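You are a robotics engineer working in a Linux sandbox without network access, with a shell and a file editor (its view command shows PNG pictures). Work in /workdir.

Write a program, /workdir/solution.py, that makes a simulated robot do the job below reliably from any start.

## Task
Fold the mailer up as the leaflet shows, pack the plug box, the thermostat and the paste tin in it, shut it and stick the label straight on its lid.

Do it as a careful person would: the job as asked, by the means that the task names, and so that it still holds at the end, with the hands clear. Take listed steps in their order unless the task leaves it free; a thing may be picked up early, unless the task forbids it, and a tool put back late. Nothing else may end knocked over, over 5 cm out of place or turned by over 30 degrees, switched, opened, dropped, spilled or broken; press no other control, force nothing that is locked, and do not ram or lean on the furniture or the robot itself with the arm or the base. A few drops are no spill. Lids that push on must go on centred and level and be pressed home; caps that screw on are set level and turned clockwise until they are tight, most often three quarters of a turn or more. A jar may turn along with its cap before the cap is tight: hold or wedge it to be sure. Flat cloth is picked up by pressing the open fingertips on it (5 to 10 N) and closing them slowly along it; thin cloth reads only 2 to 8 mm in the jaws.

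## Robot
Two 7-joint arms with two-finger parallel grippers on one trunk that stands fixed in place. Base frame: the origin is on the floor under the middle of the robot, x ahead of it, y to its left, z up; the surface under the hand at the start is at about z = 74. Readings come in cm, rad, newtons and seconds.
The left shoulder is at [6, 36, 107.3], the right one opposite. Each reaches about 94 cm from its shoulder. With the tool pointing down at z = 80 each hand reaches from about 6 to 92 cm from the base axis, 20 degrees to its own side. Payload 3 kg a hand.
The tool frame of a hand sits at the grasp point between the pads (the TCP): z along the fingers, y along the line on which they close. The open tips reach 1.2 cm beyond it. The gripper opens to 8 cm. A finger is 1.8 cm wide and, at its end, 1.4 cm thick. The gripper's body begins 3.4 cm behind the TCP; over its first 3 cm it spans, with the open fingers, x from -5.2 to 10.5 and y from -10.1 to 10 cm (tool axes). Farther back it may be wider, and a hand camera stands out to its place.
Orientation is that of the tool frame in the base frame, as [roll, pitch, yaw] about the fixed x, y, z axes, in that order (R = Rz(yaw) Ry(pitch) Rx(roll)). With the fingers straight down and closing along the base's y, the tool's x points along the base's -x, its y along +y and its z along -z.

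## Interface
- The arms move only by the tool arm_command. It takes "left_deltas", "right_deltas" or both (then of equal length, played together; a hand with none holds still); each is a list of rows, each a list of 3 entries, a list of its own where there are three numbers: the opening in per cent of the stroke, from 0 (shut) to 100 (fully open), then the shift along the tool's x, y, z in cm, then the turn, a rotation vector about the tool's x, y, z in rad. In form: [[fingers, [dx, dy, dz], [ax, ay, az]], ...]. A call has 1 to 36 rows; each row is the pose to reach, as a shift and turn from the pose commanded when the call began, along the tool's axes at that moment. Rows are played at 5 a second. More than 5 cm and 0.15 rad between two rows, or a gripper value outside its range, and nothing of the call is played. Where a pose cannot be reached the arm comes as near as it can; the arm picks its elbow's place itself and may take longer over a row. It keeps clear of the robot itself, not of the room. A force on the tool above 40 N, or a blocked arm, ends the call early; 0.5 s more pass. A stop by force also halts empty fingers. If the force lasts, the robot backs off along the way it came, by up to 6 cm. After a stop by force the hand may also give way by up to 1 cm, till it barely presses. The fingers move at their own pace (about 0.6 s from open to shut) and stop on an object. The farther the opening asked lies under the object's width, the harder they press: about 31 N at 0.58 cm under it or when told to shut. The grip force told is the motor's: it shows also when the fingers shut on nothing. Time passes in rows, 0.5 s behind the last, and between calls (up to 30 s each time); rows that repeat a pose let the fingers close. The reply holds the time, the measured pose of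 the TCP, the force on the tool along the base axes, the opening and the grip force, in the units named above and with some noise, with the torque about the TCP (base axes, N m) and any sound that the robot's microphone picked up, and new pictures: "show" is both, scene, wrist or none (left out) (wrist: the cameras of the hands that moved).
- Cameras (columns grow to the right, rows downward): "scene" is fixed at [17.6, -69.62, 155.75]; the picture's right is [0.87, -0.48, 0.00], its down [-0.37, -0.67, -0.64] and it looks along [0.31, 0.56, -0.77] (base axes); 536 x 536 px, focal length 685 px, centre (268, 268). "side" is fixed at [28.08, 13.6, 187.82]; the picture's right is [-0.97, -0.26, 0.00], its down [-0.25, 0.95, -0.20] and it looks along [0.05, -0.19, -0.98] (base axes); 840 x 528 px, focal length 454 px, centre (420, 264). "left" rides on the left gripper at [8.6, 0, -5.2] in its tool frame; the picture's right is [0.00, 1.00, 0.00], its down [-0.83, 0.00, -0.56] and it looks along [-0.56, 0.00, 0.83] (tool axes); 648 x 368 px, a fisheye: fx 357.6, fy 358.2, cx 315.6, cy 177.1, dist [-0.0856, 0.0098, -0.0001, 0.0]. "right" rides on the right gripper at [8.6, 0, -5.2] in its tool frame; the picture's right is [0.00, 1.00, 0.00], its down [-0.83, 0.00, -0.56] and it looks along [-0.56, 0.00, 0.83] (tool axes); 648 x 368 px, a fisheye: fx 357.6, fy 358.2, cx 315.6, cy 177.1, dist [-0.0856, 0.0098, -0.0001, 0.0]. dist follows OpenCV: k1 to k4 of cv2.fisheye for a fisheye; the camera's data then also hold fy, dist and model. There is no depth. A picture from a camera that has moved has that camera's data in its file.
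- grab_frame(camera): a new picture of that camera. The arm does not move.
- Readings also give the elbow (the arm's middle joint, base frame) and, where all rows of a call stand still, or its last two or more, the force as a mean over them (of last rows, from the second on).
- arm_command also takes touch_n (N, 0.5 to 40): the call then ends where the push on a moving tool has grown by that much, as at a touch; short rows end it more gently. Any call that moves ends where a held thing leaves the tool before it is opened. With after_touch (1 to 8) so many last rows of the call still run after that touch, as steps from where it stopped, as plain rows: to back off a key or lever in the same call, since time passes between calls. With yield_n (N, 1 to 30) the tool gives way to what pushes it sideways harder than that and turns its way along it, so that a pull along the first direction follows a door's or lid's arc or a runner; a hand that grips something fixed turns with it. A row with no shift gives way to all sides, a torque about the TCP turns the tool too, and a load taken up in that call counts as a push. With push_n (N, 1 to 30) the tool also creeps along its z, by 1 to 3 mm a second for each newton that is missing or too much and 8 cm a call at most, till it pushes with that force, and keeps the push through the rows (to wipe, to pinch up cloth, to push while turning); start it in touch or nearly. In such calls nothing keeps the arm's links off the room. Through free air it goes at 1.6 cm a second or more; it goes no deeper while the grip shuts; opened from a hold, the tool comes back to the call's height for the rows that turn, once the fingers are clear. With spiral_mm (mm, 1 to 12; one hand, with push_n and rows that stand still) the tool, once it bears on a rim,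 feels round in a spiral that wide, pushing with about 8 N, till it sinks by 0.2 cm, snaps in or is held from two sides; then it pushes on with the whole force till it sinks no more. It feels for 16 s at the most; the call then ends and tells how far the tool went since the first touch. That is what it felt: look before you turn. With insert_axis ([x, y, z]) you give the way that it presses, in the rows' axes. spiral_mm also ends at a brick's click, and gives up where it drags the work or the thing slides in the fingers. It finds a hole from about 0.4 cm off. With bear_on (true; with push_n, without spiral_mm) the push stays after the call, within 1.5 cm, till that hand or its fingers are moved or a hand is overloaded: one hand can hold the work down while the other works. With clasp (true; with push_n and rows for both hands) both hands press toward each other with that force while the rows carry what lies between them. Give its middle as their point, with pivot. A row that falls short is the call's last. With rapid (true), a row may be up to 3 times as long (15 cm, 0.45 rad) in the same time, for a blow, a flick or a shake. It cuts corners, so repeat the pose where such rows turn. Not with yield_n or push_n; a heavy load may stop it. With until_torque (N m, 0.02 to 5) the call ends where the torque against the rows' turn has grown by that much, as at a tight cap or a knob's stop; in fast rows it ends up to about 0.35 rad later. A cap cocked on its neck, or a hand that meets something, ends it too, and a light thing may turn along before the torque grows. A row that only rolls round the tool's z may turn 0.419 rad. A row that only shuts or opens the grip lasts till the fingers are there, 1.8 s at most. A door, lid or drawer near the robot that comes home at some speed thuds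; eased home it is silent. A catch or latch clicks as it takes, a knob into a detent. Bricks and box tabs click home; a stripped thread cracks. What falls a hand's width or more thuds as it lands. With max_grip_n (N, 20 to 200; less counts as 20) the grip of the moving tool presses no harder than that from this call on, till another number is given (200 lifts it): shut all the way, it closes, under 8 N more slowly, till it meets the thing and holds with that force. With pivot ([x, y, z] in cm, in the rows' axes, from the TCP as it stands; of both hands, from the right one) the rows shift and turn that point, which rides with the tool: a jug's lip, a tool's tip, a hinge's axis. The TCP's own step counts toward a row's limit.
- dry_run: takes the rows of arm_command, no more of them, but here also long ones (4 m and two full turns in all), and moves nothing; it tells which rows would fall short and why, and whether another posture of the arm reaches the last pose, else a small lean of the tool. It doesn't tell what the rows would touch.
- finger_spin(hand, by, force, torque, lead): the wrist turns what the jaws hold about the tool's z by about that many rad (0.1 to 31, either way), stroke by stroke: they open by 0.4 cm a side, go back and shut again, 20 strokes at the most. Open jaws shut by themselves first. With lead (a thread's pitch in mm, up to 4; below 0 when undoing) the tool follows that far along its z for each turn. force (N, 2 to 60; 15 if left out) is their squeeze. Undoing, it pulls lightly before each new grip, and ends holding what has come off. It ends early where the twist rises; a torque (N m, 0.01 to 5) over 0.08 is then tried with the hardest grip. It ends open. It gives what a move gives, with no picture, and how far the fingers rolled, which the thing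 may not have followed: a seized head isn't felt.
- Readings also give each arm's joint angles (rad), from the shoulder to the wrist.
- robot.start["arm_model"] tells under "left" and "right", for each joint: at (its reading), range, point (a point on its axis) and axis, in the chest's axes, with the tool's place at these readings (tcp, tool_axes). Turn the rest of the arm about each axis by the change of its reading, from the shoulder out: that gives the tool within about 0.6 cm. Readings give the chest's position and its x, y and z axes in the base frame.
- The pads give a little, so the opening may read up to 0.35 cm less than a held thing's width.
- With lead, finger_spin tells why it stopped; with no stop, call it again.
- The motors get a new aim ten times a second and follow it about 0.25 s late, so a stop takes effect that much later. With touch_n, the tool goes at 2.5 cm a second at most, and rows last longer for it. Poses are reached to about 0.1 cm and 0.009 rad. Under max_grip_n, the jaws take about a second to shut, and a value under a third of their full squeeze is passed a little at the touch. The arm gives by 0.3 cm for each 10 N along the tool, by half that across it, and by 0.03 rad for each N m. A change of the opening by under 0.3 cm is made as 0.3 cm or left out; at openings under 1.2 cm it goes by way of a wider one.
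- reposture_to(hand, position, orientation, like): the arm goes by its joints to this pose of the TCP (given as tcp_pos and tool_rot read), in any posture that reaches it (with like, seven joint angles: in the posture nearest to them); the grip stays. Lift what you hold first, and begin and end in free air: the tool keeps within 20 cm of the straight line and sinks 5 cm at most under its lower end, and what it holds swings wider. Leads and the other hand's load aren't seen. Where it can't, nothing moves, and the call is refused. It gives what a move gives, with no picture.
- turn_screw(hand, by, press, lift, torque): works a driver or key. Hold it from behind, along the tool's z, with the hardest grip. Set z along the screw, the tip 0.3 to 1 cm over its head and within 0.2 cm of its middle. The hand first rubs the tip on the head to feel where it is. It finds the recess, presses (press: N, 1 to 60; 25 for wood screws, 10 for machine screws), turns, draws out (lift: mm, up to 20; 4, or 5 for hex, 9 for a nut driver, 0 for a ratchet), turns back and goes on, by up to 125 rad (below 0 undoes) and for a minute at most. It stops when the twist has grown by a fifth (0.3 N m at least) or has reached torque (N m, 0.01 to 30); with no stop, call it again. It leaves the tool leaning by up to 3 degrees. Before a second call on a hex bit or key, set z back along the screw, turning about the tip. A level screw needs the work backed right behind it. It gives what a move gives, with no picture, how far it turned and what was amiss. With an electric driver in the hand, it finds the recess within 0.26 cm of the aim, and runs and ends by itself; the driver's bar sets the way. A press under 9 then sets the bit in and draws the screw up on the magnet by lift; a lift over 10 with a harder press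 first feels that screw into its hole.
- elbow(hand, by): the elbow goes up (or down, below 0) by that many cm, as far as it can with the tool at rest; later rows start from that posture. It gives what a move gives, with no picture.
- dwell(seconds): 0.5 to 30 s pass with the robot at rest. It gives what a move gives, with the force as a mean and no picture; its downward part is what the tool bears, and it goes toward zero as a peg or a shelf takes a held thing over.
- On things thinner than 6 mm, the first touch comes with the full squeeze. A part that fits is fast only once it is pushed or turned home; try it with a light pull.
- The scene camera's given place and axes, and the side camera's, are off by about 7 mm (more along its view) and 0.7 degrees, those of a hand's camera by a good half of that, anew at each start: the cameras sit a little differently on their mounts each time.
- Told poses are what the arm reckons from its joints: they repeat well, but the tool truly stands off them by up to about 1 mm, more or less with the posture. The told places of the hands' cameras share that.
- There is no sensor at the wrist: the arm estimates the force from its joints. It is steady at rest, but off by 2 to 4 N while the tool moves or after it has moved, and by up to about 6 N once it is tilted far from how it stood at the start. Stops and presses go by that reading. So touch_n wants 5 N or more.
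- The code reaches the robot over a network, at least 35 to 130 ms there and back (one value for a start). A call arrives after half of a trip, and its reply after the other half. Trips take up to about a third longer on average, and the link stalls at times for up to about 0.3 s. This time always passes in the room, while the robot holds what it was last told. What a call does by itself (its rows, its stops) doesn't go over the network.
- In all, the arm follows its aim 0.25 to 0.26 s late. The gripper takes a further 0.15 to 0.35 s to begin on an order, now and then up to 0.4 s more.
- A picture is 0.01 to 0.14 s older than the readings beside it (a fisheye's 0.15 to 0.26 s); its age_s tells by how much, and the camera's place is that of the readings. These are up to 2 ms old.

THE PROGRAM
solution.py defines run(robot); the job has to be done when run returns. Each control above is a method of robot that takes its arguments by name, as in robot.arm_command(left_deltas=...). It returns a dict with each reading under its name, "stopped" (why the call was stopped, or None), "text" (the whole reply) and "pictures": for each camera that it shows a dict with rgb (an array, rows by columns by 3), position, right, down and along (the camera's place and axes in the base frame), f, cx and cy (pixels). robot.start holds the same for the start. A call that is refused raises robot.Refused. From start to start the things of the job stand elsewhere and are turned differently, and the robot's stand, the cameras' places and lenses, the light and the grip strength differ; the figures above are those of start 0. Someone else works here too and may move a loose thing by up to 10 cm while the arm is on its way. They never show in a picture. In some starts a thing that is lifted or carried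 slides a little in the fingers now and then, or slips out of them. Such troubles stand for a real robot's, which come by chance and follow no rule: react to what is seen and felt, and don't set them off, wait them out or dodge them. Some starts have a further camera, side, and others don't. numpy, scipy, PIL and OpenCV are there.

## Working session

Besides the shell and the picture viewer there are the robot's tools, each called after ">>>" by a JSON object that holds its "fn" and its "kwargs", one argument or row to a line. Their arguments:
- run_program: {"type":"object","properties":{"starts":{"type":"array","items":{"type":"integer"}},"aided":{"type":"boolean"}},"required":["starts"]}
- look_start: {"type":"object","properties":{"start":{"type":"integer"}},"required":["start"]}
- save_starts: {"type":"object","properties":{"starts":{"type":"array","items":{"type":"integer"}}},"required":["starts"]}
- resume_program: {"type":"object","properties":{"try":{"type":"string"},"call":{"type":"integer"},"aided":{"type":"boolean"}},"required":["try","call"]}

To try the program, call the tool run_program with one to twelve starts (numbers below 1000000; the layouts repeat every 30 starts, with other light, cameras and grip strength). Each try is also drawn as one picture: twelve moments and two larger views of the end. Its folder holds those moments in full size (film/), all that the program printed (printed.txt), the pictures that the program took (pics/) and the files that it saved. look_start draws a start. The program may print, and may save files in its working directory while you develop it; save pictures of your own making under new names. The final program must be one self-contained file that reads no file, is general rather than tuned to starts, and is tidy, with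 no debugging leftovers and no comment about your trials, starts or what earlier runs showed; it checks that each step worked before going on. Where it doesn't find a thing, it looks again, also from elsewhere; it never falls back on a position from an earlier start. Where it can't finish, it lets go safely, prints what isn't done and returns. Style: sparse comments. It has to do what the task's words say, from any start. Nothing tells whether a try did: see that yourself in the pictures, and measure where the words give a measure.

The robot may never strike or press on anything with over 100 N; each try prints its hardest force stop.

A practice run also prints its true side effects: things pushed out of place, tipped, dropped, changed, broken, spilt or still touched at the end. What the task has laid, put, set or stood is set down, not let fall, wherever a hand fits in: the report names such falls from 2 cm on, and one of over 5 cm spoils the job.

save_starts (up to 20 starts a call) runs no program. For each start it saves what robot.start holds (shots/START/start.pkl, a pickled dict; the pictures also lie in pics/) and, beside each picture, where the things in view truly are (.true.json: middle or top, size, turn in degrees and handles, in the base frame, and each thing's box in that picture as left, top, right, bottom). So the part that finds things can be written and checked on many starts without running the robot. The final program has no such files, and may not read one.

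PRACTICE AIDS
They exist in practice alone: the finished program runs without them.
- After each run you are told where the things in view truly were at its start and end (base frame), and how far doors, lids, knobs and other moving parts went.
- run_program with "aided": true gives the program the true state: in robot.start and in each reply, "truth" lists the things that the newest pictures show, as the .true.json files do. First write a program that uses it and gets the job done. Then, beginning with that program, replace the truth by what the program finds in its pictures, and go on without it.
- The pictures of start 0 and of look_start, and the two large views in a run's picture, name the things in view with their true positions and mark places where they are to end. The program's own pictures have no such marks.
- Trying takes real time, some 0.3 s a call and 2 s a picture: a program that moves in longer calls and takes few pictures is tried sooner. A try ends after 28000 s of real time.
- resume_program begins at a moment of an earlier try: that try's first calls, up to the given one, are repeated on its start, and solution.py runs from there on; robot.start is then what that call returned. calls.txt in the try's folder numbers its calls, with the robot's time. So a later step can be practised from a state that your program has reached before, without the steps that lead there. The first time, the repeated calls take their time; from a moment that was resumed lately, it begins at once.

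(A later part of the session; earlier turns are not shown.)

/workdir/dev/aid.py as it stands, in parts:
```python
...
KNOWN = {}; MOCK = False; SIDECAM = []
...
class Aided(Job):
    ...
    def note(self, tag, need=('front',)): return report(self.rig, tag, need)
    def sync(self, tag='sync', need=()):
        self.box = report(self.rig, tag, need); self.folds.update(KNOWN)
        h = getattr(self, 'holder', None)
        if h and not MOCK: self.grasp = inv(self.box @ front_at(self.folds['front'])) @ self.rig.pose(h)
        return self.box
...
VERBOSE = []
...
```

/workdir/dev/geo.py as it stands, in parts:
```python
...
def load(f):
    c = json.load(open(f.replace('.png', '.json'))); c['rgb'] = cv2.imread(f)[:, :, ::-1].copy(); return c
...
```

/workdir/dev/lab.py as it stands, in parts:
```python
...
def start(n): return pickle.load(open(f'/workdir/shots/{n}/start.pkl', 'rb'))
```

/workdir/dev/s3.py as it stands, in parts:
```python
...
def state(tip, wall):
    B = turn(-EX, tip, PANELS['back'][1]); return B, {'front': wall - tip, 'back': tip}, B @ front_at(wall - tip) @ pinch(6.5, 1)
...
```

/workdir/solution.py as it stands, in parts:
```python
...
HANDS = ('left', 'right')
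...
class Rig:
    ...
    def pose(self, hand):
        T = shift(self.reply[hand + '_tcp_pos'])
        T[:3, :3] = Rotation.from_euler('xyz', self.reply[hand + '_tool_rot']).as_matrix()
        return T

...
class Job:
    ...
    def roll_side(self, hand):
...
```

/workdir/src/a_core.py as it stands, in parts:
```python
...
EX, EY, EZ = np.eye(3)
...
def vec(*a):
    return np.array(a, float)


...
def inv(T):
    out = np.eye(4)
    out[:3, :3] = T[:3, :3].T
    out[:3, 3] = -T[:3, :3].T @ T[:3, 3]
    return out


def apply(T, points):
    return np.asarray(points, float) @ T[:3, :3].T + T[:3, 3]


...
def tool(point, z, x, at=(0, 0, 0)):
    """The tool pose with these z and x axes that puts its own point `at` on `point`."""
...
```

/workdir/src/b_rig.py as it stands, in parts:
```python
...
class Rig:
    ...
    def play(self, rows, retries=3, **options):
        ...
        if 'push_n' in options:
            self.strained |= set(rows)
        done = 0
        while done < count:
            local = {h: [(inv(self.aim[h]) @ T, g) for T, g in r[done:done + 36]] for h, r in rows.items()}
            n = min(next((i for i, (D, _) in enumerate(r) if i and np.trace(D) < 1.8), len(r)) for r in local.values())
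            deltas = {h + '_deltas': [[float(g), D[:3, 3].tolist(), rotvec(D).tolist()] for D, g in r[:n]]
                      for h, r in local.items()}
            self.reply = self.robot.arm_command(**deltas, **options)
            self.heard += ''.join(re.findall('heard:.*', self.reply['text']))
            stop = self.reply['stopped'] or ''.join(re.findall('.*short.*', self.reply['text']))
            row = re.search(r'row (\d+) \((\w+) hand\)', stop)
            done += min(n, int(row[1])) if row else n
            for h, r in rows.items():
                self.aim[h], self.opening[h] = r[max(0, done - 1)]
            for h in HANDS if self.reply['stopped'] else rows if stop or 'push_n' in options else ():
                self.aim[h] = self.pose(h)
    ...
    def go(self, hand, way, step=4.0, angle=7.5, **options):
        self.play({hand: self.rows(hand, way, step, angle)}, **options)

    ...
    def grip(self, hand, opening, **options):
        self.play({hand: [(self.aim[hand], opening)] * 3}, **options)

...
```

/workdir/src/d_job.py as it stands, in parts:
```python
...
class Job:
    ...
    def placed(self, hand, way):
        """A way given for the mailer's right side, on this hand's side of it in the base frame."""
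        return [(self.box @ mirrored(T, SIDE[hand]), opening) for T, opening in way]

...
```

>>> {"fn": "run_program", "kwargs": {
  "starts": [4,7,29,8],
  "aided": true
}}

```text
start 4: the program ran to its end; ended at 1203 s after 638 calls; force stops 1, the hardest at 40 N; side effects: none; picture: runs/098_start4/film.png
truly, at the start (base frame, cm): mailer middle [44.1, -4.6, 74.1], turned -106.0 degrees; plug box middle [44.7, 38.0, 74.9], turned 103.0 degrees; mailer inside top [44.5, -4.8, 74.3], turned -106.0 degrees; thermostat middle [64.5, 21.7, 76.2], turned 6.0 degrees; paste tin middle [64.5, 36.7, 75.2], turned 150.0 degrees; label middle [61.1, -30.7, 81.5], turned -75.0 degrees; mailer right back ear middle [49.7, -18.5, 74.1], turned to 0.0 degrees (shut 90.0, open 0.0); mailer back wall middle [53.2, -7.3, 74.1], turned to -0.0 degrees (shut 90.0, open 0.0); mailer right lid wing middle [59.1, -20.1, 74.1], turned to 0.0 degrees (shut 90.0, open 0.0); mailer lid middle [62.0, -9.9, 74.1], turned to -0.0 degrees (shut 90.0, open 0.0); mailer right outer wall middle [40.6, -16.7, 74.1], turned to 0.0 degrees (shut 90.0, open 0.0); label feeder middle [63.6, -30.0, 77.7], turned -75.0 degrees; mailer right wall top middle [39.6, -20.2, 74.1], turned to 0.0 degrees (shut 90.0, open 0.0); mailer right inner wall middle [38.6, -23.6, 74.1], turned to 0.0 degrees (shut 90.0, open 0.0); mailer tuck flap middle [70.5, -12.4, 74.1], turned to -0.0 degrees (shut 90.0, open 0.0); mailer left back ear middle [56.3, 4.0, 74.1], turned to 0.0 degrees (shut 90.0, open 0.0)
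truly, at the end (base frame, cm): mailer middle [46.4, 6.0, 74.1], turned -93.0 degrees; thermostat middle [43.6, 4.6, 76.5], turned 4.0 degrees; label middle [47.4, 3.8, 80.7], turned -93.0 degrees; mailer left wall top middle [46.9, 15.0, 80.6], turned to 90.5 degrees (shut 90.0, open 0.0); label feeder middle [63.6, -30.0, 77.7], turned -75.0 degrees; mailer left outer wall middle [47.0, 15.4, 77.4], turned to 89.6 degrees (shut 90.0, open 0.0); mailer left lid wing middle [47.0, 14.2, 78.0], turned to 89.1 degrees (shut 90.0, open 0.0); mailer left inner wall middle [46.9, 14.6, 77.4], turned to 88.9 degrees (shut 90.0, open 0.0)
truly, parts that move: mailer right back ear turns from 90 (shut) to 0 (open) degrees: 0 at the start, -0.1 to 140.5 on the way, 89.5 at the end; mailer back wall turns from 90 (shut) to 0 (open) degrees: -0 at the start, -0.1 to 91.2 on the way, 90.9 at the end; mailer right lid wing turns from 90 (shut) to 0 (open) degrees: 0 at the start, -0.4 to 145 on the way, 89.1 at the end; mailer lid turns from 90 (shut) to 0 (open) degrees: -0 at the start, -30.1 to 91.2 on the way, 91.2 at the end; mailer right outer wall turns from 90 (shut) to 0 (open) degrees: 0 at the start, -0.2 to 90.4 on the way, 89.6 at the end; mailer right wall top turns from 90 (shut) to 0 (open) degrees: 0 at the start, 0 to 97.9 on the way, 91.8 at the end; mailer right inner wall turns from 90 (shut) to 0 (open) degrees: 0 at the start, 0 to 102.7 on the way, 87.6 at the end; mailer tuck flap turns from 90 (shut) to 0 (open) degrees: -0 at the start, -0 to 138.7 on the way, 88.4 at the end
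-0.1 0.0 0.1 err -0.09 0.10 0.4 share 0.99
88: box [45.8  6.3] -91.1 z0.05 t0 |front=89 LFE=89 LO=83 LT=6 LI=5 | l [-8.58 -1.03 14.61] F[-1  1 -2] w4.44 | r [ 6.76 -5.47  3.2 ] F[ 1  0 24] w2.38
curled: box [45.8  6.3] -91.1 z0.05 t0 |front=89 back=88 LO=89 LT=97 LI=64 | l [-8.57 -1.    4.1 ] F[9 0 4] w2.38 | r [ 6.72 -5.46  3.19] F[ 1 -1 24] w2.38
L11: box [45.6  6.2] -91.1 z-0.05 t0 |LT=89 LI=90 <heard: click, click>   moved -0.1 0.3 0.4 err -0.02 0.12 0.5 share 0.99 left back ear:90/82
L12: box [45.6  6.2] -91.1 z-0.05 t0 |   moved -0.0 0.1 0.5 err -0.02 0.13 0.5 share 0.98 left back ear:90/82
L13: box [45.9  6.1] -89.4 z-0.05 t0 |   moved -0.1 -0.2 -1.2 err -0.02 0.03 0.2 share 0.98 left back ear:90/82
L14: box [45.9  6.1] -89.4 z-0.05 t0 |   moved -0.0 0.0 0.2 err -0.03 0.02 0.2 share 0.98 left back ear:90/82
L15: box [45.9  6.1] -89.4 z-0.05 t0 |   moved -0.0 0.0 0.2 err -0.11 0.06 -0.2 share 0.98 left back ear:90/82
pinched: box [45.9  6.1] -89.4 z-0.05 t0 |lid=-1 RW=-0 | l [ -8.85 -10.77   3.43] F[-3 -2 25] w2.45 | r [12.27  6.42 15.3 ] F[-1 -1  0] w0.28
L16: box [46.  6.] -89.4 z-0.05 t0 |RW=84   moved -0.2 -0.0 -0.2 err -0.16 -0.05 -0.0 share 0.98 left back ear:90/82
L17: box [46.  6.] -89.4 z-0.05 t0 |   moved -0.2 -0.0 -0.0 err -0.09 0.14 0.5 share 1.00 left back ear:90/82
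pinched: box [46.   6.1] -89.4 z-0.05 t0 |lid=-1 LW=0 | l [-12.52   6.39  15.37] F[-2 -1  2] w0.28 | r [  8.74 -10.84   3.44] F[ 2 -2 24] w2.31
L18: box [46.   6.1] -89.4 z-0.05 t0 |lid=-15 tuck=82 LW=83   moved 0.0 0.1 0.5 err -0.11 0.13 -0.3 share 0.99 left back ear:90/82
L19: box [46.1  6.1] -89.4 z-0.05 t0 |   moved -0.1 0.0 -0.3 err -0.03 0.07 0.0 share 0.99 left back ear:90/82
59: box [46.   6.2] -88.9 z-0.05 t0 |lid=54 tuck=118 LW=88 RW=89 | l [-2.42 -2.14 11.42] F[ 0 -1  4] w5.04 | r [10.   -7.57  7.59] F[ 1 -2 20] w7.98
L20: box [46.8  6. ] -92.9 z-0.05 t0 |lid=71 tuck=101   moved -0.1 -0.6 3.4 err -0.04 0.03 0.2 share 1.00 left back ear:90/82 tuck:90/101 lid:90/71
hard [0.14 1.91 1.9 ] yaw 0.5 tilt 3 [0.  3.8] 0.03
off [ 0.06  3.18 10.4 ] yaw 0.5 tilt 74 [ 4.9 15.9] 0.03
above [0.12 4.41 9.2 ] yaw -0.3 tilt 75 [ 3.7 14.7] 0.03
laid [0.14 1.81 1.9 ] yaw -0.3 tilt 2 [0.1 3.8] 0.03
pinned [0.25 1.72 1.9 ] yaw -0.3 tilt 1 [0.  3.7] 0.03
free [0.21 0.51 0.1 ] yaw -0.3 tilt 0 [0.  0.3] 2.03
pressed [ 0.21  0.51 -0.1 ] yaw -0.3 tilt 2 [-0.3  0.1] 0.0
L21: box [46.4  6. ] -93.4 z-0.05 t0 |lid=91 tuck=88   moved -0.1 0.4 0.8 err -0.15 0.07 0.3 share 0.87 left back ear:90/82

start 7: the program ran to its end; ended at 583 s after 316 calls; force stops 1, the hardest at 40 N; side effects: order box front is still touched; order box left back ear is still touched; picture: runs/098_start7/film.png
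truly, at the start (base frame, cm): mailer middle [51.9, -0.3, 74.1], turned -131.0 degrees; plug box middle [53.1, 24.4, 74.9], turned -5.0 degrees; mailer inside top [52.2, -0.6, 74.3], turned -131.0 degrees; thermostat middle [41.6, 19.3, 76.2], turned -84.0 degrees; paste tin middle [75.7, 26.8, 75.2], turned -151.0 degrees; label middle [47.0, -32.3, 81.5], turned -105.0 degrees; mailer right lid wing middle [59.1, -20.6, 74.1], turned to 0.0 degrees (shut 90.0, open 0.0); label feeder middle [49.5, -33.0, 77.7], turned -105.0 degrees; mailer right back ear middle [51.2, -15.3, 74.1], turned to 0.0 degrees (shut 90.0, open 0.0); mailer lid middle [66.0, -12.6, 74.1], turned to -0.0 degrees (shut 90.0, open 0.0); mailer back wall middle [59.0, -6.5, 74.1], turned to -0.0 degrees (shut 90.0, open 0.0); mailer tuck flap middle [72.7, -18.4, 74.1], turned to -0.0 degrees (shut 90.0, open 0.0); mailer right outer wall middle [43.6, -9.8, 74.1], turned to 0.0 degrees (shut 90.0, open 0.0); mailer right wall top middle [41.3, -12.5, 74.1], turned to 0.0 degrees (shut 90.0, open 0.0); mailer right inner wall middle [39.0, -15.2, 74.1], turned to 0.0 degrees (shut 90.0, open 0.0); mailer left front ear middle [52.7, 14.6, 74.1], turned to -0.0 degrees (shut 90.0, open 0.0)
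truly, at the end (base frame, cm): mailer middle [50.5, 13.0, 74.1], turned -90.0 degrees; plug box middle [62.3, 50.2, 74.9], turned 0.0 degrees; mailer inside top [50.9, 13.0, 74.3], turned -90.0 degrees; thermostat middle [70.2, 46.3, 76.2], turned -78.0 degrees; paste tin middle [76.4, 50.1, 75.2], turned -151.0 degrees; label middle [47.0, -32.3, 81.5], turned -105.0 degrees; mailer left front ear middle [47.0, 22.4, 77.3], turned to 80.5 degrees (shut 90.0, open 0.0); mailer right inner wall middle [50.5, 3.1, 80.7], turned to 59.0 degrees (shut 90.0, open 0.0); mailer right wall top middle [50.5, -0.1, 79.7], turned to 55.1 degrees (shut 90.0, open 0.0); mailer right front ear middle [47.0, 3.8, 77.3], turned to 86.8 degrees (shut 90.0, open 0.0); mailer right outer wall middle [50.5, 1.7, 76.8], turned to 53.0 degrees (shut 90.0, open 0.0); mailer left outer wall middle [50.5, 25.5, 74.9], turned to 14.1 degrees (shut 90.0, open 0.0); mailer front wall middle [44.3, 13.0, 77.4], turned to 89.6 degrees (shut 90.0, open 0.0); mailer right lid wing middle [56.6, 2.4, 86.7], turned to 0.2 degrees (shut 90.0, open 0.0); mailer left back ear middle [53.9, 22.4, 77.3], turned to 80.2 degrees (shut 90.0, open 0.0); mailer left wall top middle [50.5, 29.0, 75.8], turned to 1.0 degrees (shut 90.0, open 0.0)
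truly, parts that move: mailer right lid wing turns from 90 (shut) to 0 (open) degrees: 0 at the start, 0 to 0.3 on the way, 0.2 at the end; mailer right back ear turns from 90 (shut) to 0 (open) degrees: 0 at the start, 0 to 141 on the way, 89.5 at the end; mailer lid turns from 90 (shut) to 0 (open) degrees: -0 at the start, -0.8 to -0 on the way, -0.8 at the end; mailer back wall turns from 90 (shut) to 0 (open) degrees: -0 at the start, -0 to 91.1 on the way, 90.2 at the end; mailer tuck flap turns from 90 (shut) to 0 (open) degrees: -0 at the start, -0 to -0 on the way, -0 at the end; mailer right outer wall turns from 90 (shut) to 0 (open) degrees: 0 at the start, -0.2 to 90.3 on the way, 53 at the end; mailer right wall top turns from 90 (shut) to 0 (open) degrees: 0 at the start, 0 to 98.1 on the way, 55.1 at the end; mailer right inner wall turns from 90 (shut) to 0 (open) degrees: 0 at the start, 0 to 109.8 on the way, 59 at the end
last: box [45.4 13.2] -92.3 z0.05 t0 | | l [-19.08  -0.41  23.21] F[0 0 0] w0.00 | r [13.38  9.46 23.12] F[0 0 0] w0.00
pinched: box [45.7 13.1] -91.1 z-0.05 t0 |front=69 | l [-2.02  2.52  1.72] F[-3  0 20] w0.00 | r [ 6.05 -8.    4.98] F[-3  4  0] w0.28
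L0: box [50.2 13.6] -90.0 z0.05 t0 |   moved -0.4 -0.1 0.0 err -0.20 -0.12 -0.1 share 0.97
L1: box [50.2 12.8] -90.0 z0.05 t0 |front=83   moved -1.0 -0.1 -0.1 err -0.25 -0.07 -0.2 share 0.98
L2: box [50.2 12.8] -90.0 z0.05 t0 |front=90 LFE=83   moved -0.3 -0.1 -0.2 err -0.28 -0.06 -0.4 share 0.99
L3: box [50.3 12.8] -90.6 z0.05 t0 |LBE=79   moved -0.3 -0.2 0.2 err -0.19 -0.15 0.0 share 0.99
L4: box [50.1 12.7] -90.6 z-0.05 t0 |front=82 LO=25   moved -0.3 0.0 0.0 err -0.26 -0.00 -0.2 share 0.96
L5: box [50.2 12.7] -90.6 z0.05 t0 |front=90 RFE=84   moved -0.3 -0.1 -0.2 err -0.24 -0.11 0.0 share 0.98
L6: box [50.1 12.7] -91.1 z0.05 t0 |RBE=82   moved -0.2 -0.0 0.6 err -0.27 -0.02 0.2 share 0.99
L7: box [50.1 12.7] -90.6 z0.05 t0 |RO=26   moved -0.3 -0.0 -0.3 err -0.30 -0.01 -0.2 share 0.96
pinned: box [50.3 13. ] -90.6 z-0.05 t0 |front=89 back=91 LO=7 RBE=93 RO=19 | l [-7.76 -5.36  3.16] F[-4 -4 26] w2.44 | r [8.8  2.1  4.25] F[ 3  0 19] w0.28
L8: box [50.3 12.9] -90.6 z-0.05 t0 |LO=12   moved -0.1 -0.2 -0.2 err -0.19 0.07 -0.0 share 0.97 right back ear:81/93
88: box [50.4 12.9] -90.6 z-0.05 t0 |front=90 RO=84 RT=5 RI=5 | l [-7.79 -5.31  3.15] F[-3 -1 25] w2.48 | r [ 8.44 -1.1  14.59] F[ 1  0 -1] w4.56
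curled: box [50.4 12.9] -90.0 z-0.05 t0 |front=90 back=90 RFE=90 RO=89 RT=98 RI=63 | l [-7.81 -5.22  3.15] F[-3  0 26] w2.48 | r [ 8.49 -1.14  4.07] F[-6  0  2] w2.32
FAILED the right wall did not click home ['fold_up', 'roll_side', 'latch_side']
end: box [50.5 13. ] -90.0 z-0.05 t0 |front=90 RO=55 RT=55 RI=59 | l [-7.76 -5.31  3.15] F[-4 -1 25] w2.48 | r [ 8.89 -1.26  9.06] F[0 0 0] w2.64

start 29: the program ran to its end; ended at 543 s after 295 calls; force stops 0; side effects: order box front is still touched; order box right inner is still touched; order box left back ear is still touched; picture: runs/098_start29/film.png
truly, at the start (base frame, cm): mailer middle [50.0, 12.4, 74.1], turned -78.0 degrees; plug box middle [49.0, 54.1, 74.9], turned -129.0 degrees; mailer inside top [50.4, 12.5, 74.3], turned -78.0 degrees; thermostat middle [64.3, 46.3, 76.2], turned 93.0 degrees; paste tin middle [65.4, 38.0, 75.2], turned 115.0 degrees; label middle [69.4, -13.7, 81.5], turned -125.0 degrees; mailer right wall top middle [53.5, -3.4, 74.1], turned to 0.0 degrees (shut 90.0, open 0.0); mailer right front ear middle [43.4, -1.1, 74.1], turned to -0.0 degrees (shut 90.0, open 0.0); mailer right outer wall middle [52.7, 0.1, 74.1], turned to 0.0 degrees (shut 90.0, open 0.0); mailer right inner wall middle [54.2, -6.9, 74.1], turned to 0.0 degrees (shut 90.0, open 0.0); mailer right back ear middle [61.6, 2.9, 74.1], turned to 0.0 degrees (shut 90.0, open 0.0); mailer front wall middle [40.8, 10.4, 74.1], turned to 0.0 degrees (shut 90.0, open 0.0); mailer left inner wall middle [45.8, 31.6, 74.1], turned to 0.0 degrees (shut 90.0, open 0.0); mailer back wall middle [59.2, 14.4, 74.1], turned to -0.0 degrees (shut 90.0, open 0.0); label feeder middle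 [71.5, -15.2, 77.7], turned -125.0 degrees; mailer left wall top middle [46.5, 28.2, 74.1], turned to 0.0 degrees (shut 90.0, open 0.0)
truly, at the end (base frame, cm): mailer middle [52.8, 22.3, 74.1], turned -92.0 degrees; plug box middle [49.1, 70.0, 74.9], turned 180.0 degrees; mailer inside top [53.2, 22.3, 74.3], turned -92.0 degrees; thermostat middle [59.1, 68.0, 76.2], turned 94.0 degrees; paste tin middle [65.3, 70.1, 75.2], turned 146.0 degrees; label middle [69.4, -13.7, 81.5], turned -125.0 degrees; mailer right inner wall middle [52.5, 12.4, 80.8], turned to 53.8 degrees (shut 90.0, open 0.0); mailer left front ear middle [49.5, 31.7, 77.4], turned to 82.6 degrees (shut 90.0, open 0.0); mailer right wall top middle [52.4, 9.2, 79.7], turned to 58.0 degrees (shut 90.0, open 0.0); mailer right front ear middle [48.9, 13.2, 77.4], turned to 85.2 degrees (shut 90.0, open 0.0); mailer right outer wall middle [52.4, 11.0, 76.8], turned to 53.5 degrees (shut 90.0, open 0.0); mailer front wall middle [46.5, 22.5, 77.4], turned to 87.3 degrees (shut 90.0, open 0.0); mailer left outer wall middle [53.1, 34.7, 75.2], turned to 18.3 degrees (shut 90.0, open 0.0); mailer right lid wing middle [58.8, 11.5, 86.7], turned to 0.2 degrees (shut 90.0, open 0.0); mailer left back ear middle [56.5, 31.6, 77.3], turned to 80.0 degrees (shut 90.0, open 0.0); mailer left wall top middle [53.2, 38.1, 76.3], turned to 1.0 degrees (shut 90.0, open 0.0)
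truly, parts that move: mailer right wall top turns from 90 (shut) to 0 (open) degrees: 0 at the start, 0 to 98 on the way, 58 at the end; mailer right front ear turns from 90 (shut) to 0 (open) degrees: -0 at the start, -2.6 to 143.4 on the way, 85.2 at the end; mailer right outer wall turns from 90 (shut) to 0 (open) degrees: 0 at the start, -0.2 to 90.3 on the way, 53.5 at the end; mailer right inner wall turns from 90 (shut) to 0 (open) degrees: 0 at the start, 0 to 96.1 on the way, 53.8 at the end; mailer right back ear turns from 90 (shut) to 0 (open) degrees: 0 at the start, 0 to 141.1 on the way, 89.5 at the end; mailer front wall turns from 90 (shut) to 0 (open) degrees: 0 at the start, 0 to 135.8 on the way, 87.3 at the end; mailer left inner wall turns from 90 (shut) to 0 (open) degrees: 0 at the start, 0 to 8.6 on the way, 1.1 at the end; mailer back wall turns from 90 (shut) to 0 (open) degrees: -0 at the start, -0 to 89.5 on the way, 89.4 at the end
last: box [49.4 22.4] -89.4 z0.05 t0 | | l [-17.61   7.84  23.12] F[0 0 0] w0.00 | r [16.6   4.87 23.14] F[-3 -1  1] w0.00
pinched: box [49.7 22.3] -88.3 z0.05 t0 |front=70 | l [-1.87  2.65  1.7 ] F[ 0  2 20] w0.00 | r [ 6.21 -7.9   4.92] F[-3  1 -2] w0.29
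L0: box [52.1 22.8] -90.0 z0.05 t0 |   moved -0.2 -0.1 0.0 err 0.00 -0.05 0.2 share 0.98
L1: box [52.2 22.1] -89.4 z0.05 t0 |front=83   moved -0.7 -0.1 -0.3 err -0.12 0.02 -0.3 share 0.97
L2: box [52.2 22.1] -90.0 z0.05 t0 |front=90 LFE=83   moved -0.1 0.0 0.3 err -0.01 0.00 0.1 share 0.99
L3: box [52.2 22.1] -90.0 z0.05 t0 |LBE=80   moved -0.0 0.0 0.1 err -0.04 -0.02 0.2 share 1.00
L4: box [52.2 22. ] -90.0 z0.05 t0 |front=82 LO=24   moved -0.1 -0.0 0.2 err -0.16 0.08 0.2 share 0.96
L5: box [52.3 22. ] -90.0 z0.05 t0 |front=90 LO=20 RFE=83   moved -0.2 -0.0 0.2 err -0.14 0.02 0.3 share 0.99
L6: box [52.2 22. ] -90.0 z0.05 t0 |RBE=82   moved -0.1 0.1 0.3 err -0.15 0.02 0.0 share 1.00
L7: box [52.3 22. ] -90.0 z0.05 t0 |RO=25   moved -0.1 -0.1 0.0 err -0.16 0.07 0.3 share 0.98
pinned: box [52.6 22.4] -91.7 z-0.05 t0 |front=87 back=90 RBE=91 | l [-7.28 -5.54  3.14] F[ 0 -6 26] w2.43 | r [8.88 2.3  4.6 ] F[ 1 -4 19] w0.27
L8: box [52.6 22.4] -91.7 z-0.05 t0 |   moved 0.3 -0.2 2.0 err -0.06 0.14 0.1 share 0.95 right back ear:81/91
88: box [52.7 22.4] -91.7 z-0.05 t0 |front=88 RO=84 RT=5 RI=5 | l [-7.26 -5.53  3.14] F[ 1 -4 25] w2.47 | r [ 8.56 -0.94 14.6 ] F[-2  0 -2] w4.37
curled: box [52.7 22.3] -91.7 z-0.05 t0 |front=88 back=89 RFE=90 RO=89 RT=98 RI=63 | l [-7.35 -5.5   3.14] F[ 2 -3 25] w2.45 | r [ 8.42 -0.99  4.  ] F[-7 -1  1] w2.40
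FAILED the right wall did not click home ['fold_up', 'roll_side', 'latch_side']
end: box [52.8 22.3] -91.7 z-0.05 t0 |front=87 RFE=85 RO=54 RT=58 RI=54 | l [-7.29 -5.55  3.14] F[ 3 -1 24] w2.45 | r [ 8.86 -0.98  8.98] F[1 0 0] w2.77

start 8: the program ran to its end; ended at 572 s after 294 calls; force stops 2, the hardest at 40 N; side effects: order box front is still touched; order box left back ear is still touched; picture: runs/098_start8/film.png
truly, at the start (base frame, cm): mailer middle [52.4, -4.0, 74.1], turned -73.0 degrees; plug box middle [42.9, 34.1, 74.9], turned -153.0 degrees; mailer inside top [52.8, -3.9, 74.3], turned -73.0 degrees; thermostat middle [39.9, 24.9, 76.2], turned -169.0 degrees; paste tin middle [61.6, 30.3, 75.2], turned -59.0 degrees; label middle [64.3, -35.7, 81.5], turned -112.0 degrees; mailer right wall top middle [57.2, -19.5, 74.1], turned to 0.0 degrees (shut 90.0, open 0.0); mailer right outer wall middle [56.1, -16.0, 74.1], turned to 0.0 degrees (shut 90.0, open 0.0); mailer right inner wall middle [58.2, -22.8, 74.1], turned to 0.0 degrees (shut 90.0, open 0.0); mailer right back ear middle [64.7, -12.5, 74.1], turned to 0.0 degrees (shut 90.0, open 0.0); mailer right front ear middle [47.0, -17.9, 74.1], turned to -0.0 degrees (shut 90.0, open 0.0); label feeder middle [66.7, -36.7, 77.7], turned -112.0 degrees; mailer back wall middle [61.4, -1.2, 74.1], turned to -0.0 degrees (shut 90.0, open 0.0); mailer front wall middle [43.5, -6.8, 74.1], turned to 0.0 degrees (shut 90.0, open 0.0); mailer right lid wing middle [73.4, -8.6, 74.1], turned to 0.0 degrees (shut 90.0, open 0.0); mailer left inner wall middle [46.6, 14.8, 74.1], turned to 0.0 degrees (shut 90.0, open 0.0)
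truly, at the end (base frame, cm): mailer middle [50.3, 5.9, 74.2], turned -91.0 degrees; mailer inside top [50.7, 5.9, 74.3], turned -91.0 degrees; paste tin middle [61.9, 55.1, 75.2], turned -59.0 degrees; label middle [64.3, -35.7, 81.5], turned -112.0 degrees; mailer left front ear middle [47.0, 15.3, 77.3], turned to 82.3 degrees (shut 90.0, open 0.0); mailer right inner wall middle [50.2, -4.2, 80.6], turned to 60.8 degrees (shut 90.0, open 0.0); mailer right wall top middle [50.2, -7.4, 79.6], turned to 55.1 degrees (shut 90.0, open 0.0); mailer right front ear middle [46.8, -3.2, 77.3], turned to 86.7 degrees (shut 90.0, open 0.0); mailer right outer wall middle [50.2, -5.5, 76.7], turned to 51.1 degrees (shut 90.0, open 0.0); mailer right back ear middle [53.7, -3.3, 77.3], turned to 85.7 degrees (shut 90.0, open 0.0); mailer left outer wall middle [50.5, 18.3, 75.2], turned to 19.1 degrees (shut 90.0, open 0.0); mailer front wall middle [44.2, 6.0, 77.4], turned to 89.7 degrees (shut 90.0, open 0.0); mailer right lid wing middle [56.8, -4.8, 86.7], turned to 0.4 degrees (shut 90.0, open 0.0); mailer left back ear middle [54.0, 15.3, 77.3], turned to 81.0 degrees (shut 90.0, open 0.0); mailer left wall top middle [50.5, 21.7, 76.4], turned to 0.9 degrees (shut 90.0, open 0.0); mailer lid middle [56.9, 5.8, 86.6], turned to -0.9 degrees (shut 90.0, open 0.0)
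truly, parts that move: mailer right wall top turns from 90 (shut) to 0 (open) degrees: 0 at the start, 0 to 98 on the way, 55.1 at the end; mailer right outer wall turns from 90 (shut) to 0 (open) degrees: 0 at the start, -0.2 to 90.3 on the way, 51.1 at the end; mailer right inner wall turns from 90 (shut) to 0 (open) degrees: 0 at the start, 0 to 110.7 on the way, 60.8 at the end; mailer right back ear turns from 90 (shut) to 0 (open) degrees: 0 at the start, 0 to 141 on the way, 85.7 at the end; mailer right front ear turns from 90 (shut) to 0 (open) degrees: -0 at the start, -3.3 to 143.8 on the way, 86.7 at the end; mailer back wall turns from 90 (shut) to 0 (open) degrees: -0 at the start, -0.1 to 90.5 on the way, 88.4 at the end; mailer front wall turns from 90 (shut) to 0 (open) degrees: 0 at the start, 0 to 136.2 on the way, 89.7 at the end; mailer right lid wing turns from 90 (shut) to 0 (open) degrees: 0 at the start, 0 to 0.4 on the way, 0.4 at the end
last: box [44.7  6.3] -88.9 z0.05 t0 | | l [-17.64   8.05  23.13] F[ 3  1 -1] w0.00 | r [16.46  3.72 23.22] F[-2 -1  1] w0.00
pinched: box [45.   6.3] -87.7 z-0.05 t0 |front=70 | l [-1.79  2.58  1.7 ] F[-1  2 21] w0.00 | r [ 6.19 -7.91  4.97] F[-5  1  0] w0.27
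L0: box [50.1  6.7] -90.0 z0.05 t0 |   moved -0.3 -0.2 0.0 err -0.09 -0.00 -0.1 share 0.98
L1: box [50.2  6. ] -90.0 z0.05 t0 |front=83   moved -0.8 -0.1 -0.1 err -0.05 0.01 0.1 share 0.97
L2: box [50.1  5.9] -90.0 z0.05 t0 |front=91 LFE=82   moved -0.1 0.1 0.1 err -0.04 -0.04 0.0 share 0.99
L3: box [50.1  5.9] -90.0 z0.05 t0 |LBE=81   moved -0.0 -0.0 0.0 err -0.04 -0.06 -0.2 share 1.00
L4: box [50.   5.9] -90.0 z0.05 t0 |front=82 LO=23   moved -0.0 0.0 -0.2 err -0.06 -0.01 -0.1 share 0.97
L5: box [50.1  5.9] -90.0 z0.05 t0 |front=89 RFE=84   moved -0.1 -0.1 -0.1 err -0.06 -0.10 0.0 share 0.98
L6: box [50.   5.8] -90.6 z0.05 t0 |RBE=82   moved -0.2 -0.0 0.6 err -0.16 -0.05 0.2 share 0.98
L7: box [50.   5.9] -90.0 z0.05 t0 |RO=26   moved -0.1 -0.0 -0.4 err -0.06 -0.03 -0.1 share 0.98
pinned: box [50.1  6. ] -90.6 z-0.05 t0 |front=88 back=90 LO=13 RBE=92 RO=19 | l [-7.59 -5.39  3.17] F[-2 -6 26] w2.46 | r [8.81 2.2  4.45] F[ 3 -2 20] w0.27
L8: box [50.2  6. ] -90.6 z-0.05 t0 |LO=19   moved 0.0 -0.2 0.4 err 0.01 0.04 0.2 share 0.97 right back ear:81/92
88: box [50.2  6. ] -90.6 z-0.05 t0 |front=88 RFE=89 RO=83 RT=5 RI=5 | l [-7.55 -5.35  3.17] F[ 1 -2 25] w2.46 | r [ 8.67 -0.97 14.56] F[0 0 1] w4.52
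curled: box [50.2  5.9] -90.6 z-0.05 t0 |front=88 back=90 RO=89 RT=98 RI=63 | l [-7.59 -5.29  3.18] F[ 3 -1 24] w2.46 | r [ 8.49 -0.98  4.11] F[-11   1   0] w2.26
FAILED the right wall did not click home ['fold_up', 'roll_side', 'latch_side']
end: box [50.3  5.9] -90.6 z0.05 t0 |front=90 RBE=86 RO=51 RT=55 | l [-7.63 -5.19  3.18] F[-1  0 24] w2.50 | r [ 8.85 -1.08  8.96] F[-1 -1  0] w2.77
```

```bash
cd /workdir; cat > dev/res.py <<'E'
"""python dev/res.py RUN:K ... -> dev/state.py with those logged states (picked at run time by the clock), prints the calls"""
import sys, glob, pickle, numpy as np
np.set_printoptions(precision=5, suppress=True); out = []
for a in sys.argv[1:]:
    run, k = a.split(':'); d = glob.glob('/workdir/runs/%s' % run)[0]; L = pickle.load(open(d + '/log.pkl', 'rb'))[int(k)]
    s = {k: v for k, v in L.items() if k not in ('lens', 'blocks', 'before', 'prior', 'true')}
    calls = [l.split() for l in open(d + '/calls.txt') if l[0].isdigit()]
    n = min((abs(float(c[1]) - s['clock']), int(c[0])) for c in calls if c[3] != 'grab_frame')[1]
    print(run, 'call', n, 'clock', s['clock']); out.append(s)
open('/workdir/dev/state.py', 'w').write('\nfrom numpy import array, float32\nSTATES = %r\n' % out + '''
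def restore(robot):
    J = Aided(robot); clock = robot.start['clock']
    s = min(STATES, key=lambda s: abs(s['clock'] - clock) + 3 * sum(np.abs(s['aim'][h] - J.rig.pose(h)).max() for h in HANDS) * (abs(s['clock'] - clock) < 9))
    for k in ('box', 'folds', 'holder', 'grasp', 'near', 'left', 'label', 'items'): setattr(J, k, s[k])
    for h, (m, t) in s['cams'].items(): J.cameras[h].mount, J.cameras[h].table = m, t
    if abs(s['clock'] - clock) < 9: J.rig.opening, J.rig.strained = s['opening'], s['strained']
    J.rig.bearing = {h: 25 for h in J.rig.strained}; KNOWN.update(s['known']); LAST.update(s['known'])
    return J
def guarded(J, f):
    try: f()
    except Failed as e: print('FAILED', str(e)[:150], [f.name for f in __import__('traceback').extract_tb(e.__traceback__)][2:]); VERBOSE.append(1); J.note('end')
''')
E
cat > rs <<'E'
#!/bin/bash
# rs PART RUN:K ... : solution.py for resuming
cd /workdir; p=$1; shift; [ $# -gt 0 ] && python dev/res.py "$@"; cat src/[a-y]_*.py dev/aid.py dev/state.py dev/$p.py > solution.py; python -c "import solution"
E
chmod +x rs; cat > dev/r1.py <<'E'

def run(robot):
    J = restore(robot); VERBOSE.append(1)
    guarded(J, lambda: J.roll_side('right'))
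E
./rs r1 098_start29:8 098_start7:8 098_start8:8; grep -A3 -B3 -m1 'L8' runs/098_start4/printed.txt | cut -c1-220
```

```text
098_start29 call 258 clock 481.3
098_start7 call 287 clock 533.8
098_start8 call 266 clock 519.4
L6: box [45.4  5.8] -90.0 z0.05 t0 |RBE=82   moved -0.1 0.1 0.1 err -0.12 0.07 0.2 share 0.99
L7: box [45.4  5.8] -90.0 z0.05 t0 |RO=24   moved -0.1 0.1 0.2 err -0.13 0.08 0.3 share 0.99
pinned: box [45.7  6.1] -91.1 z-0.05 t0 |front=86 back=90 LO=15 RBE=91 RO=19 | l [-7.37 -5.53  3.15] F[-3 -8 25] w2.45 | r [8.92 2.24 4.49] F[ 6 -3 19] w0.28
L8: box [45.8  6.1] -91.1 z-0.05 t0 |   moved 0.2 -0.3 1.4 err -0.03 0.05 -0.1 share 0.96 right back ear:81/91
88: box [45.8  6. ] -91.1 z-0.05 t0 |front=87 RFE=89 RO=84 RT=5 RI=5 | l [-7.39 -5.48  3.17] F[-1 -4 24] w2.45 | r [ 8.49 -0.95 14.63] F[3 1 0] w4.44
curled: box [45.9  5.9] -91.1 z-0.05 t0 |front=86 back=90 RO=89 RT=98 RI=63 | l [-7.4  -5.55  3.14] F[ 1 -3 26] w2.45 | r [ 8.42 -1.03  4.08] F[-9 -1 -2] w2.31
L9: box [45.8  6.1] -91.1 z-0.05 t0 |RT=89 RI=90 <heard: click, click>   moved -0.0 0.0 -0.1 err -0.17 0.02 0.1 share 0.97
```

>>> {"fn": "resume_program", "kwargs": {
  "try": "098_start29",
  "call": 258,
  "aided": true
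}}

```text
start 29: the program ran to its end; ended at 542 s after 37 calls; force stops 0; side effects: order box front is still touched; order box right inner is still touched; order box left back ear is still touched; picture: runs/099_start29/film.png
truly, at the start (base frame, cm): mailer middle [50.0, 12.4, 74.1], turned -78.0 degrees; plug box middle [49.0, 54.1, 74.9], turned -129.0 degrees; mailer inside top [50.4, 12.5, 74.3], turned -78.0 degrees; thermostat middle [64.3, 46.3, 76.2], turned 93.0 degrees; paste tin middle [65.4, 38.0, 75.2], turned 115.0 degrees; label middle [69.4, -13.7, 81.5], turned -125.0 degrees; mailer right wall top middle [53.5, -3.4, 74.1], turned to 0.0 degrees (shut 90.0, open 0.0); mailer right front ear middle [43.4, -1.1, 74.1], turned to -0.0 degrees (shut 90.0, open 0.0); mailer right outer wall middle [52.7, 0.1, 74.1], turned to 0.0 degrees (shut 90.0, open 0.0); mailer right inner wall middle [54.2, -6.9, 74.1], turned to 0.0 degrees (shut 90.0, open 0.0); mailer right back ear middle [61.6, 2.9, 74.1], turned to 0.0 degrees (shut 90.0, open 0.0); mailer front wall middle [40.8, 10.4, 74.1], turned to 0.0 degrees (shut 90.0, open 0.0); mailer left inner wall middle [45.8, 31.6, 74.1], turned to 0.0 degrees (shut 90.0, open 0.0); mailer back wall middle [59.2, 14.4, 74.1], turned to -0.0 degrees (shut 90.0, open 0.0); label feeder middle [71.5, -15.2, 77.7], turned -125.0 degrees; mailer left wall top middle [46.5, 28.2, 74.1], turned to 0.0 degrees (shut 90.0, open 0.0)
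truly, at the end (base frame, cm): mailer middle [52.8, 22.3, 74.1], turned -92.0 degrees; plug box middle [49.1, 70.0, 74.9], turned 180.0 degrees; mailer inside top [53.2, 22.3, 74.3], turned -92.0 degrees; thermostat middle [59.1, 68.0, 76.2], turned 94.0 degrees; paste tin middle [65.3, 70.1, 75.2], turned 146.0 degrees; label middle [69.4, -13.7, 81.5], turned -125.0 degrees; mailer right inner wall middle [52.5, 12.2, 80.8], turned to 54.9 degrees (shut 90.0, open 0.0); mailer left front ear middle [49.5, 31.7, 77.4], turned to 82.6 degrees (shut 90.0, open 0.0); mailer right wall top middle [52.4, 9.1, 79.6], turned to 57.0 degrees (shut 90.0, open 0.0); mailer right front ear middle [48.9, 13.2, 77.4], turned to 85.0 degrees (shut 90.0, open 0.0); mailer right outer wall middle [52.4, 10.9, 76.7], turned to 51.7 degrees (shut 90.0, open 0.0); mailer right back ear middle [55.9, 13.0, 77.3], turned to 86.6 degrees (shut 90.0, open 0.0); mailer front wall middle [46.5, 22.5, 77.4], turned to 87.4 degrees (shut 90.0, open 0.0); mailer left outer wall middle [53.1, 34.7, 75.2], turned to 18.6 degrees (shut 90.0, open 0.0); mailer right lid wing middle [58.8, 11.5, 86.7], turned to 0.2 degrees (shut 90.0, open 0.0); mailer left back ear middle [56.5, 31.7, 77.3], turned to 80.0 degrees (shut 90.0, open 0.0)
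truly, parts that move: mailer right wall top turns from 90 (shut) to 0 (open) degrees: 0 at the start, 0 to 98 on the way, 57 at the end; mailer right front ear turns from 90 (shut) to 0 (open) degrees: -0 at the start, -2.6 to 143.4 on the way, 85 at the end; mailer right outer wall turns from 90 (shut) to 0 (open) degrees: 0 at the start, -0.2 to 90.1 on the way, 51.7 at the end; mailer right inner wall turns from 90 (shut) to 0 (open) degrees: 0 at the start, 0 to 97.8 on the way, 54.9 at the end; mailer right back ear turns from 90 (shut) to 0 (open) degrees: 0 at the start, 0 to 141.1 on the way, 86.6 at the end; mailer front wall turns from 90 (shut) to 0 (open) degrees: 0 at the start, 0 to 135.8 on the way, 87.4 at the end; mailer left inner wall turns from 90 (shut) to 0 (open) degrees: 0 at the start, 0 to 8.6 on the way, 1.1 at the end; mailer back wall turns from 90 (shut) to 0 (open) degrees: -0 at the start, -0 to 89.5 on the way, 89.2 at the end
88: box [52.7 22.4] -91.7 z-0.05 t0 |front=88 RO=84 RT=5 RI=5 | l [-7.26 -5.51  3.15] F[ 1 -3 24] w2.47 | r [ 8.63 -0.91 14.6 ] F[-2  0  0] w4.37
curled: box [52.7 22.4] -91.7 z-0.05 t0 |front=88 RFE=90 RO=89 RT=98 RI=63 | l [-7.26 -5.49  3.15] F[ 2 -3 25] w2.45 | r [ 8.55 -0.98  4.06] F[-8  0  1] w2.38
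shut: box [52.7 22.3] -91.7 z-0.05 t0 |RO=89 RT=90 RI=75 | l [-7.34 -5.49  3.15] F[ 2 -3 25] w2.45 | r [ 8.49 -0.95  3.97] F[-2 -3  7] w2.01
shut: box [52.7 22.3] -91.7 z-0.05 t0 |RO=89 RT=78 RI=91 | l [-7.36 -5.48  3.15] F[ 1 -2 25] w2.45 | r [ 8.66 -0.93  4.06] F[ 0 -2  1] w1.62
shut: box [52.7 22.3] -91.7 z0.05 t0 |RO=90 RT=77 RI=93 | l [-7.36 -5.48  3.15] F[ 2 -2 25] w2.45 | r [ 8.64 -0.95  4.06] F[ 1 -3  1] w1.56
shut: box [52.8 22.3] -91.7 z0.05 t0 |RO=90 RT=76 RI=94 | l [-7.36 -5.57  3.15] F[ 1 -2 24] w2.45 | r [ 8.65 -1.05  4.05] F[ 2 -3  1] w1.55
shut: box [52.8 22.4] -91.7 z-0.05 t0 |RO=90 RT=73 RI=98 | l [-7.26 -5.57  3.15] F[ 1 -2 24] w2.45 | r [ 8.77 -1.05  4.06] F[ 2 -1  4] w1.45
pressed: box [52.8 22.3] -91.7 z-0.05 t0 |RO=89 RT=78 RI=92 | l [-7.34 -5.56  3.15] F[ 2 -1 23] w2.45 | r [ 8.59 -1.03  3.51] F[-2 -5 13] w1.77
FAILED the right wall did not click home ['roll_side', 'latch_side']
end: box [52.8 22.3] -91.7 z-0.05 t0 |front=87 RFE=85 RBE=87 RO=52 RT=57 RI=55 | l [-7.31 -5.56  3.15] F[ 2 -3 24] w2.45 | r [ 8.86 -1.03  9.05] F[0 1 0] w2.75
```

```bash
cd /workdir; for r in 071 072 073 074; do grep -h -E 'shut|pressed|curled|low' runs/${r}*/printed.txt | cut -c1-200 | sed 's/box.*t[0-9] //'; echo; done; grep -n -A16 'def latch_side' runs/074*/solution.py
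```

```text
low: |front=87 back=88 RO=89 RT=82 RI=86 | l [-7.09 -5.55  3.14] F[ 1 -4 26] w2.40 | r [ 8.73 -1.    3.48] F[-4 -1  2] w2.26
shut: |front=87 back=88 RO=90 RT=71 RI=109 | l [-7.12 -5.55  3.14] F[ 0 -4 26] w2.40 | r [ 8.97 -0.97  3.59] F[4 0 6] w0.91

right joints allow a turn about the tool's z of: [0.0, -5.061]
shut: |front=87 back=88 RO=90 RT=71 RI=109 | l [-7.12 -5.55  3.14] F[ 0 -4 26] w2.40 | r [ 9.   -0.99  3.58] F[4 0 6] w0.91


curled: |front=89 back=87 LFE=90 LBE=90 LO=89 LT=97 LI=65 | l [-8.48 -0.95  4.05] F[ 8 -2  2] w2.33 | r [ 6.75 -5.56  3.17] F[-2 -1 24] w2.41
shut: |LO=89 LT=85 LI=80 | l [-8.59 -0.88  3.94] F[ 3 -1  7] w1.90 | r [ 6.73 -5.56  3.17] F[-2 -1 24] w2.41
shut: |LO=90 LT=81 LI=100 | l [-9.05 -1.04  4.01] F[-5  0  1] w0.94 | r [ 6.81 -5.59  3.18] F[ 2 -2 25] w2.41 <heard: click, click>
pressed: |back=89 LO=90 LT=89 LI=90 | l [-8.89 -1.01  3.36] F[ 1 -5 17] w1.63 | r [ 6.8  -5.56  3.19] F[ 1  0 24] w2.41

766:    def latch_side(self, hand):
767-        """Squeezes the double wall till its tabs stand over their slots, and presses them home with the palm."""
768-        rig, N = self.rig, [hand + ' outer', hand + ' top', hand + ' inner']
769-
770-        def astride(x, z, opening):
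771-            return self.placed(hand, [(tool(vec(x, -1, z), -EZ, -EY), opening)])
772-
773-        for _ in range(3):
774-            rig.go(hand, astride(8.8, 3.5, 28), step=0.2)
775-            rig.grip(hand, 0, max_grip_n=200)
776-            self.note('shut', N)
777-            if rig.width(hand) < 1.15:
778-                break
779-        rig.heard = ''
780-        rig.go(hand, astride(8.95, 3.55, 20) * 3)
781-        rig.go(hand, astride(8.95, 2.7, 20) * 3, step=0.06)
782-        self.note('pressed', N)
```

```bash
cd /workdir; cat runs/099_start29/calls.txt | tail -n 42 | tr '\n' ';' | sed 's/arm_command/A/g; s/grab_frame/g/g'; cat > dev/r1.py <<'E'

def run(robot):
    J = restore(robot); VERBOSE.append(1); rig = J.rig; hand = 'right'; N = [hand + ' outer', hand + ' top', hand + ' inner']
    rig.opening = {'left': 30, 'right': 28}; rig.strained = {'left'}; J.sync('sync', N)
    def astride(x, z, opening): return J.placed(hand, [(tool(vec(x, -1, z), -EZ, -EY), opening)])
    def say(t): J.note(t, N); print('   ', [l for l in rig.reply['text'].splitlines() if ':' not in l[:28] or 'stop' in l or 'grasp' in l and 'right' in l], apply(inv(J.box), rig.aim[hand][:3, 3]))
    rig.go(hand, astride(8.8, 3.5, 28), step=0.2); say('low')
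    rig.grip(hand, 0, max_grip_n=200); say('shut')
    rig.go(hand, astride(8.8, 3.5, 28), step=0.2); say('low')
    rig.grip(hand, 0, max_grip_n=200); say('shut')
E
./rs r1
```

```text
254 472.4 s A;255 473.9 s A;256 475.1 s A;257 480.2 s A;258 481.3 s dwell;259 485.6 s A;260 486.6 s reposture_to;261 488.2 s reposture_to;262 490.5 s A;263 498.4 s A;264 499.6 s A;265 499.7 s g;266 499.8 s g;267 499.8 s g;268 503.4 s dwell;269 505.6 s A;270 506.8 s A;271 514.5 s A;272 519.3 s A;273 519.3 s g;274 519.4 s g;275 519.5 s g;276 520.6 s A;277 522.2 s A;278 522.2 s g;279 524.2 s A;280 525.8 s A;281 525.8 s g;282 527.3 s A;283 528.8 s A;284 528.9 s g;285 530.0 s A;286 531.6 s A;287 531.6 s g;288 532.8 s A;289 534.3 s A;290 534.4 s g;291 536.0 s A;292 540.0 s A;293 540.0 s g;294 542.0 s A;295 542.0 s g;
```

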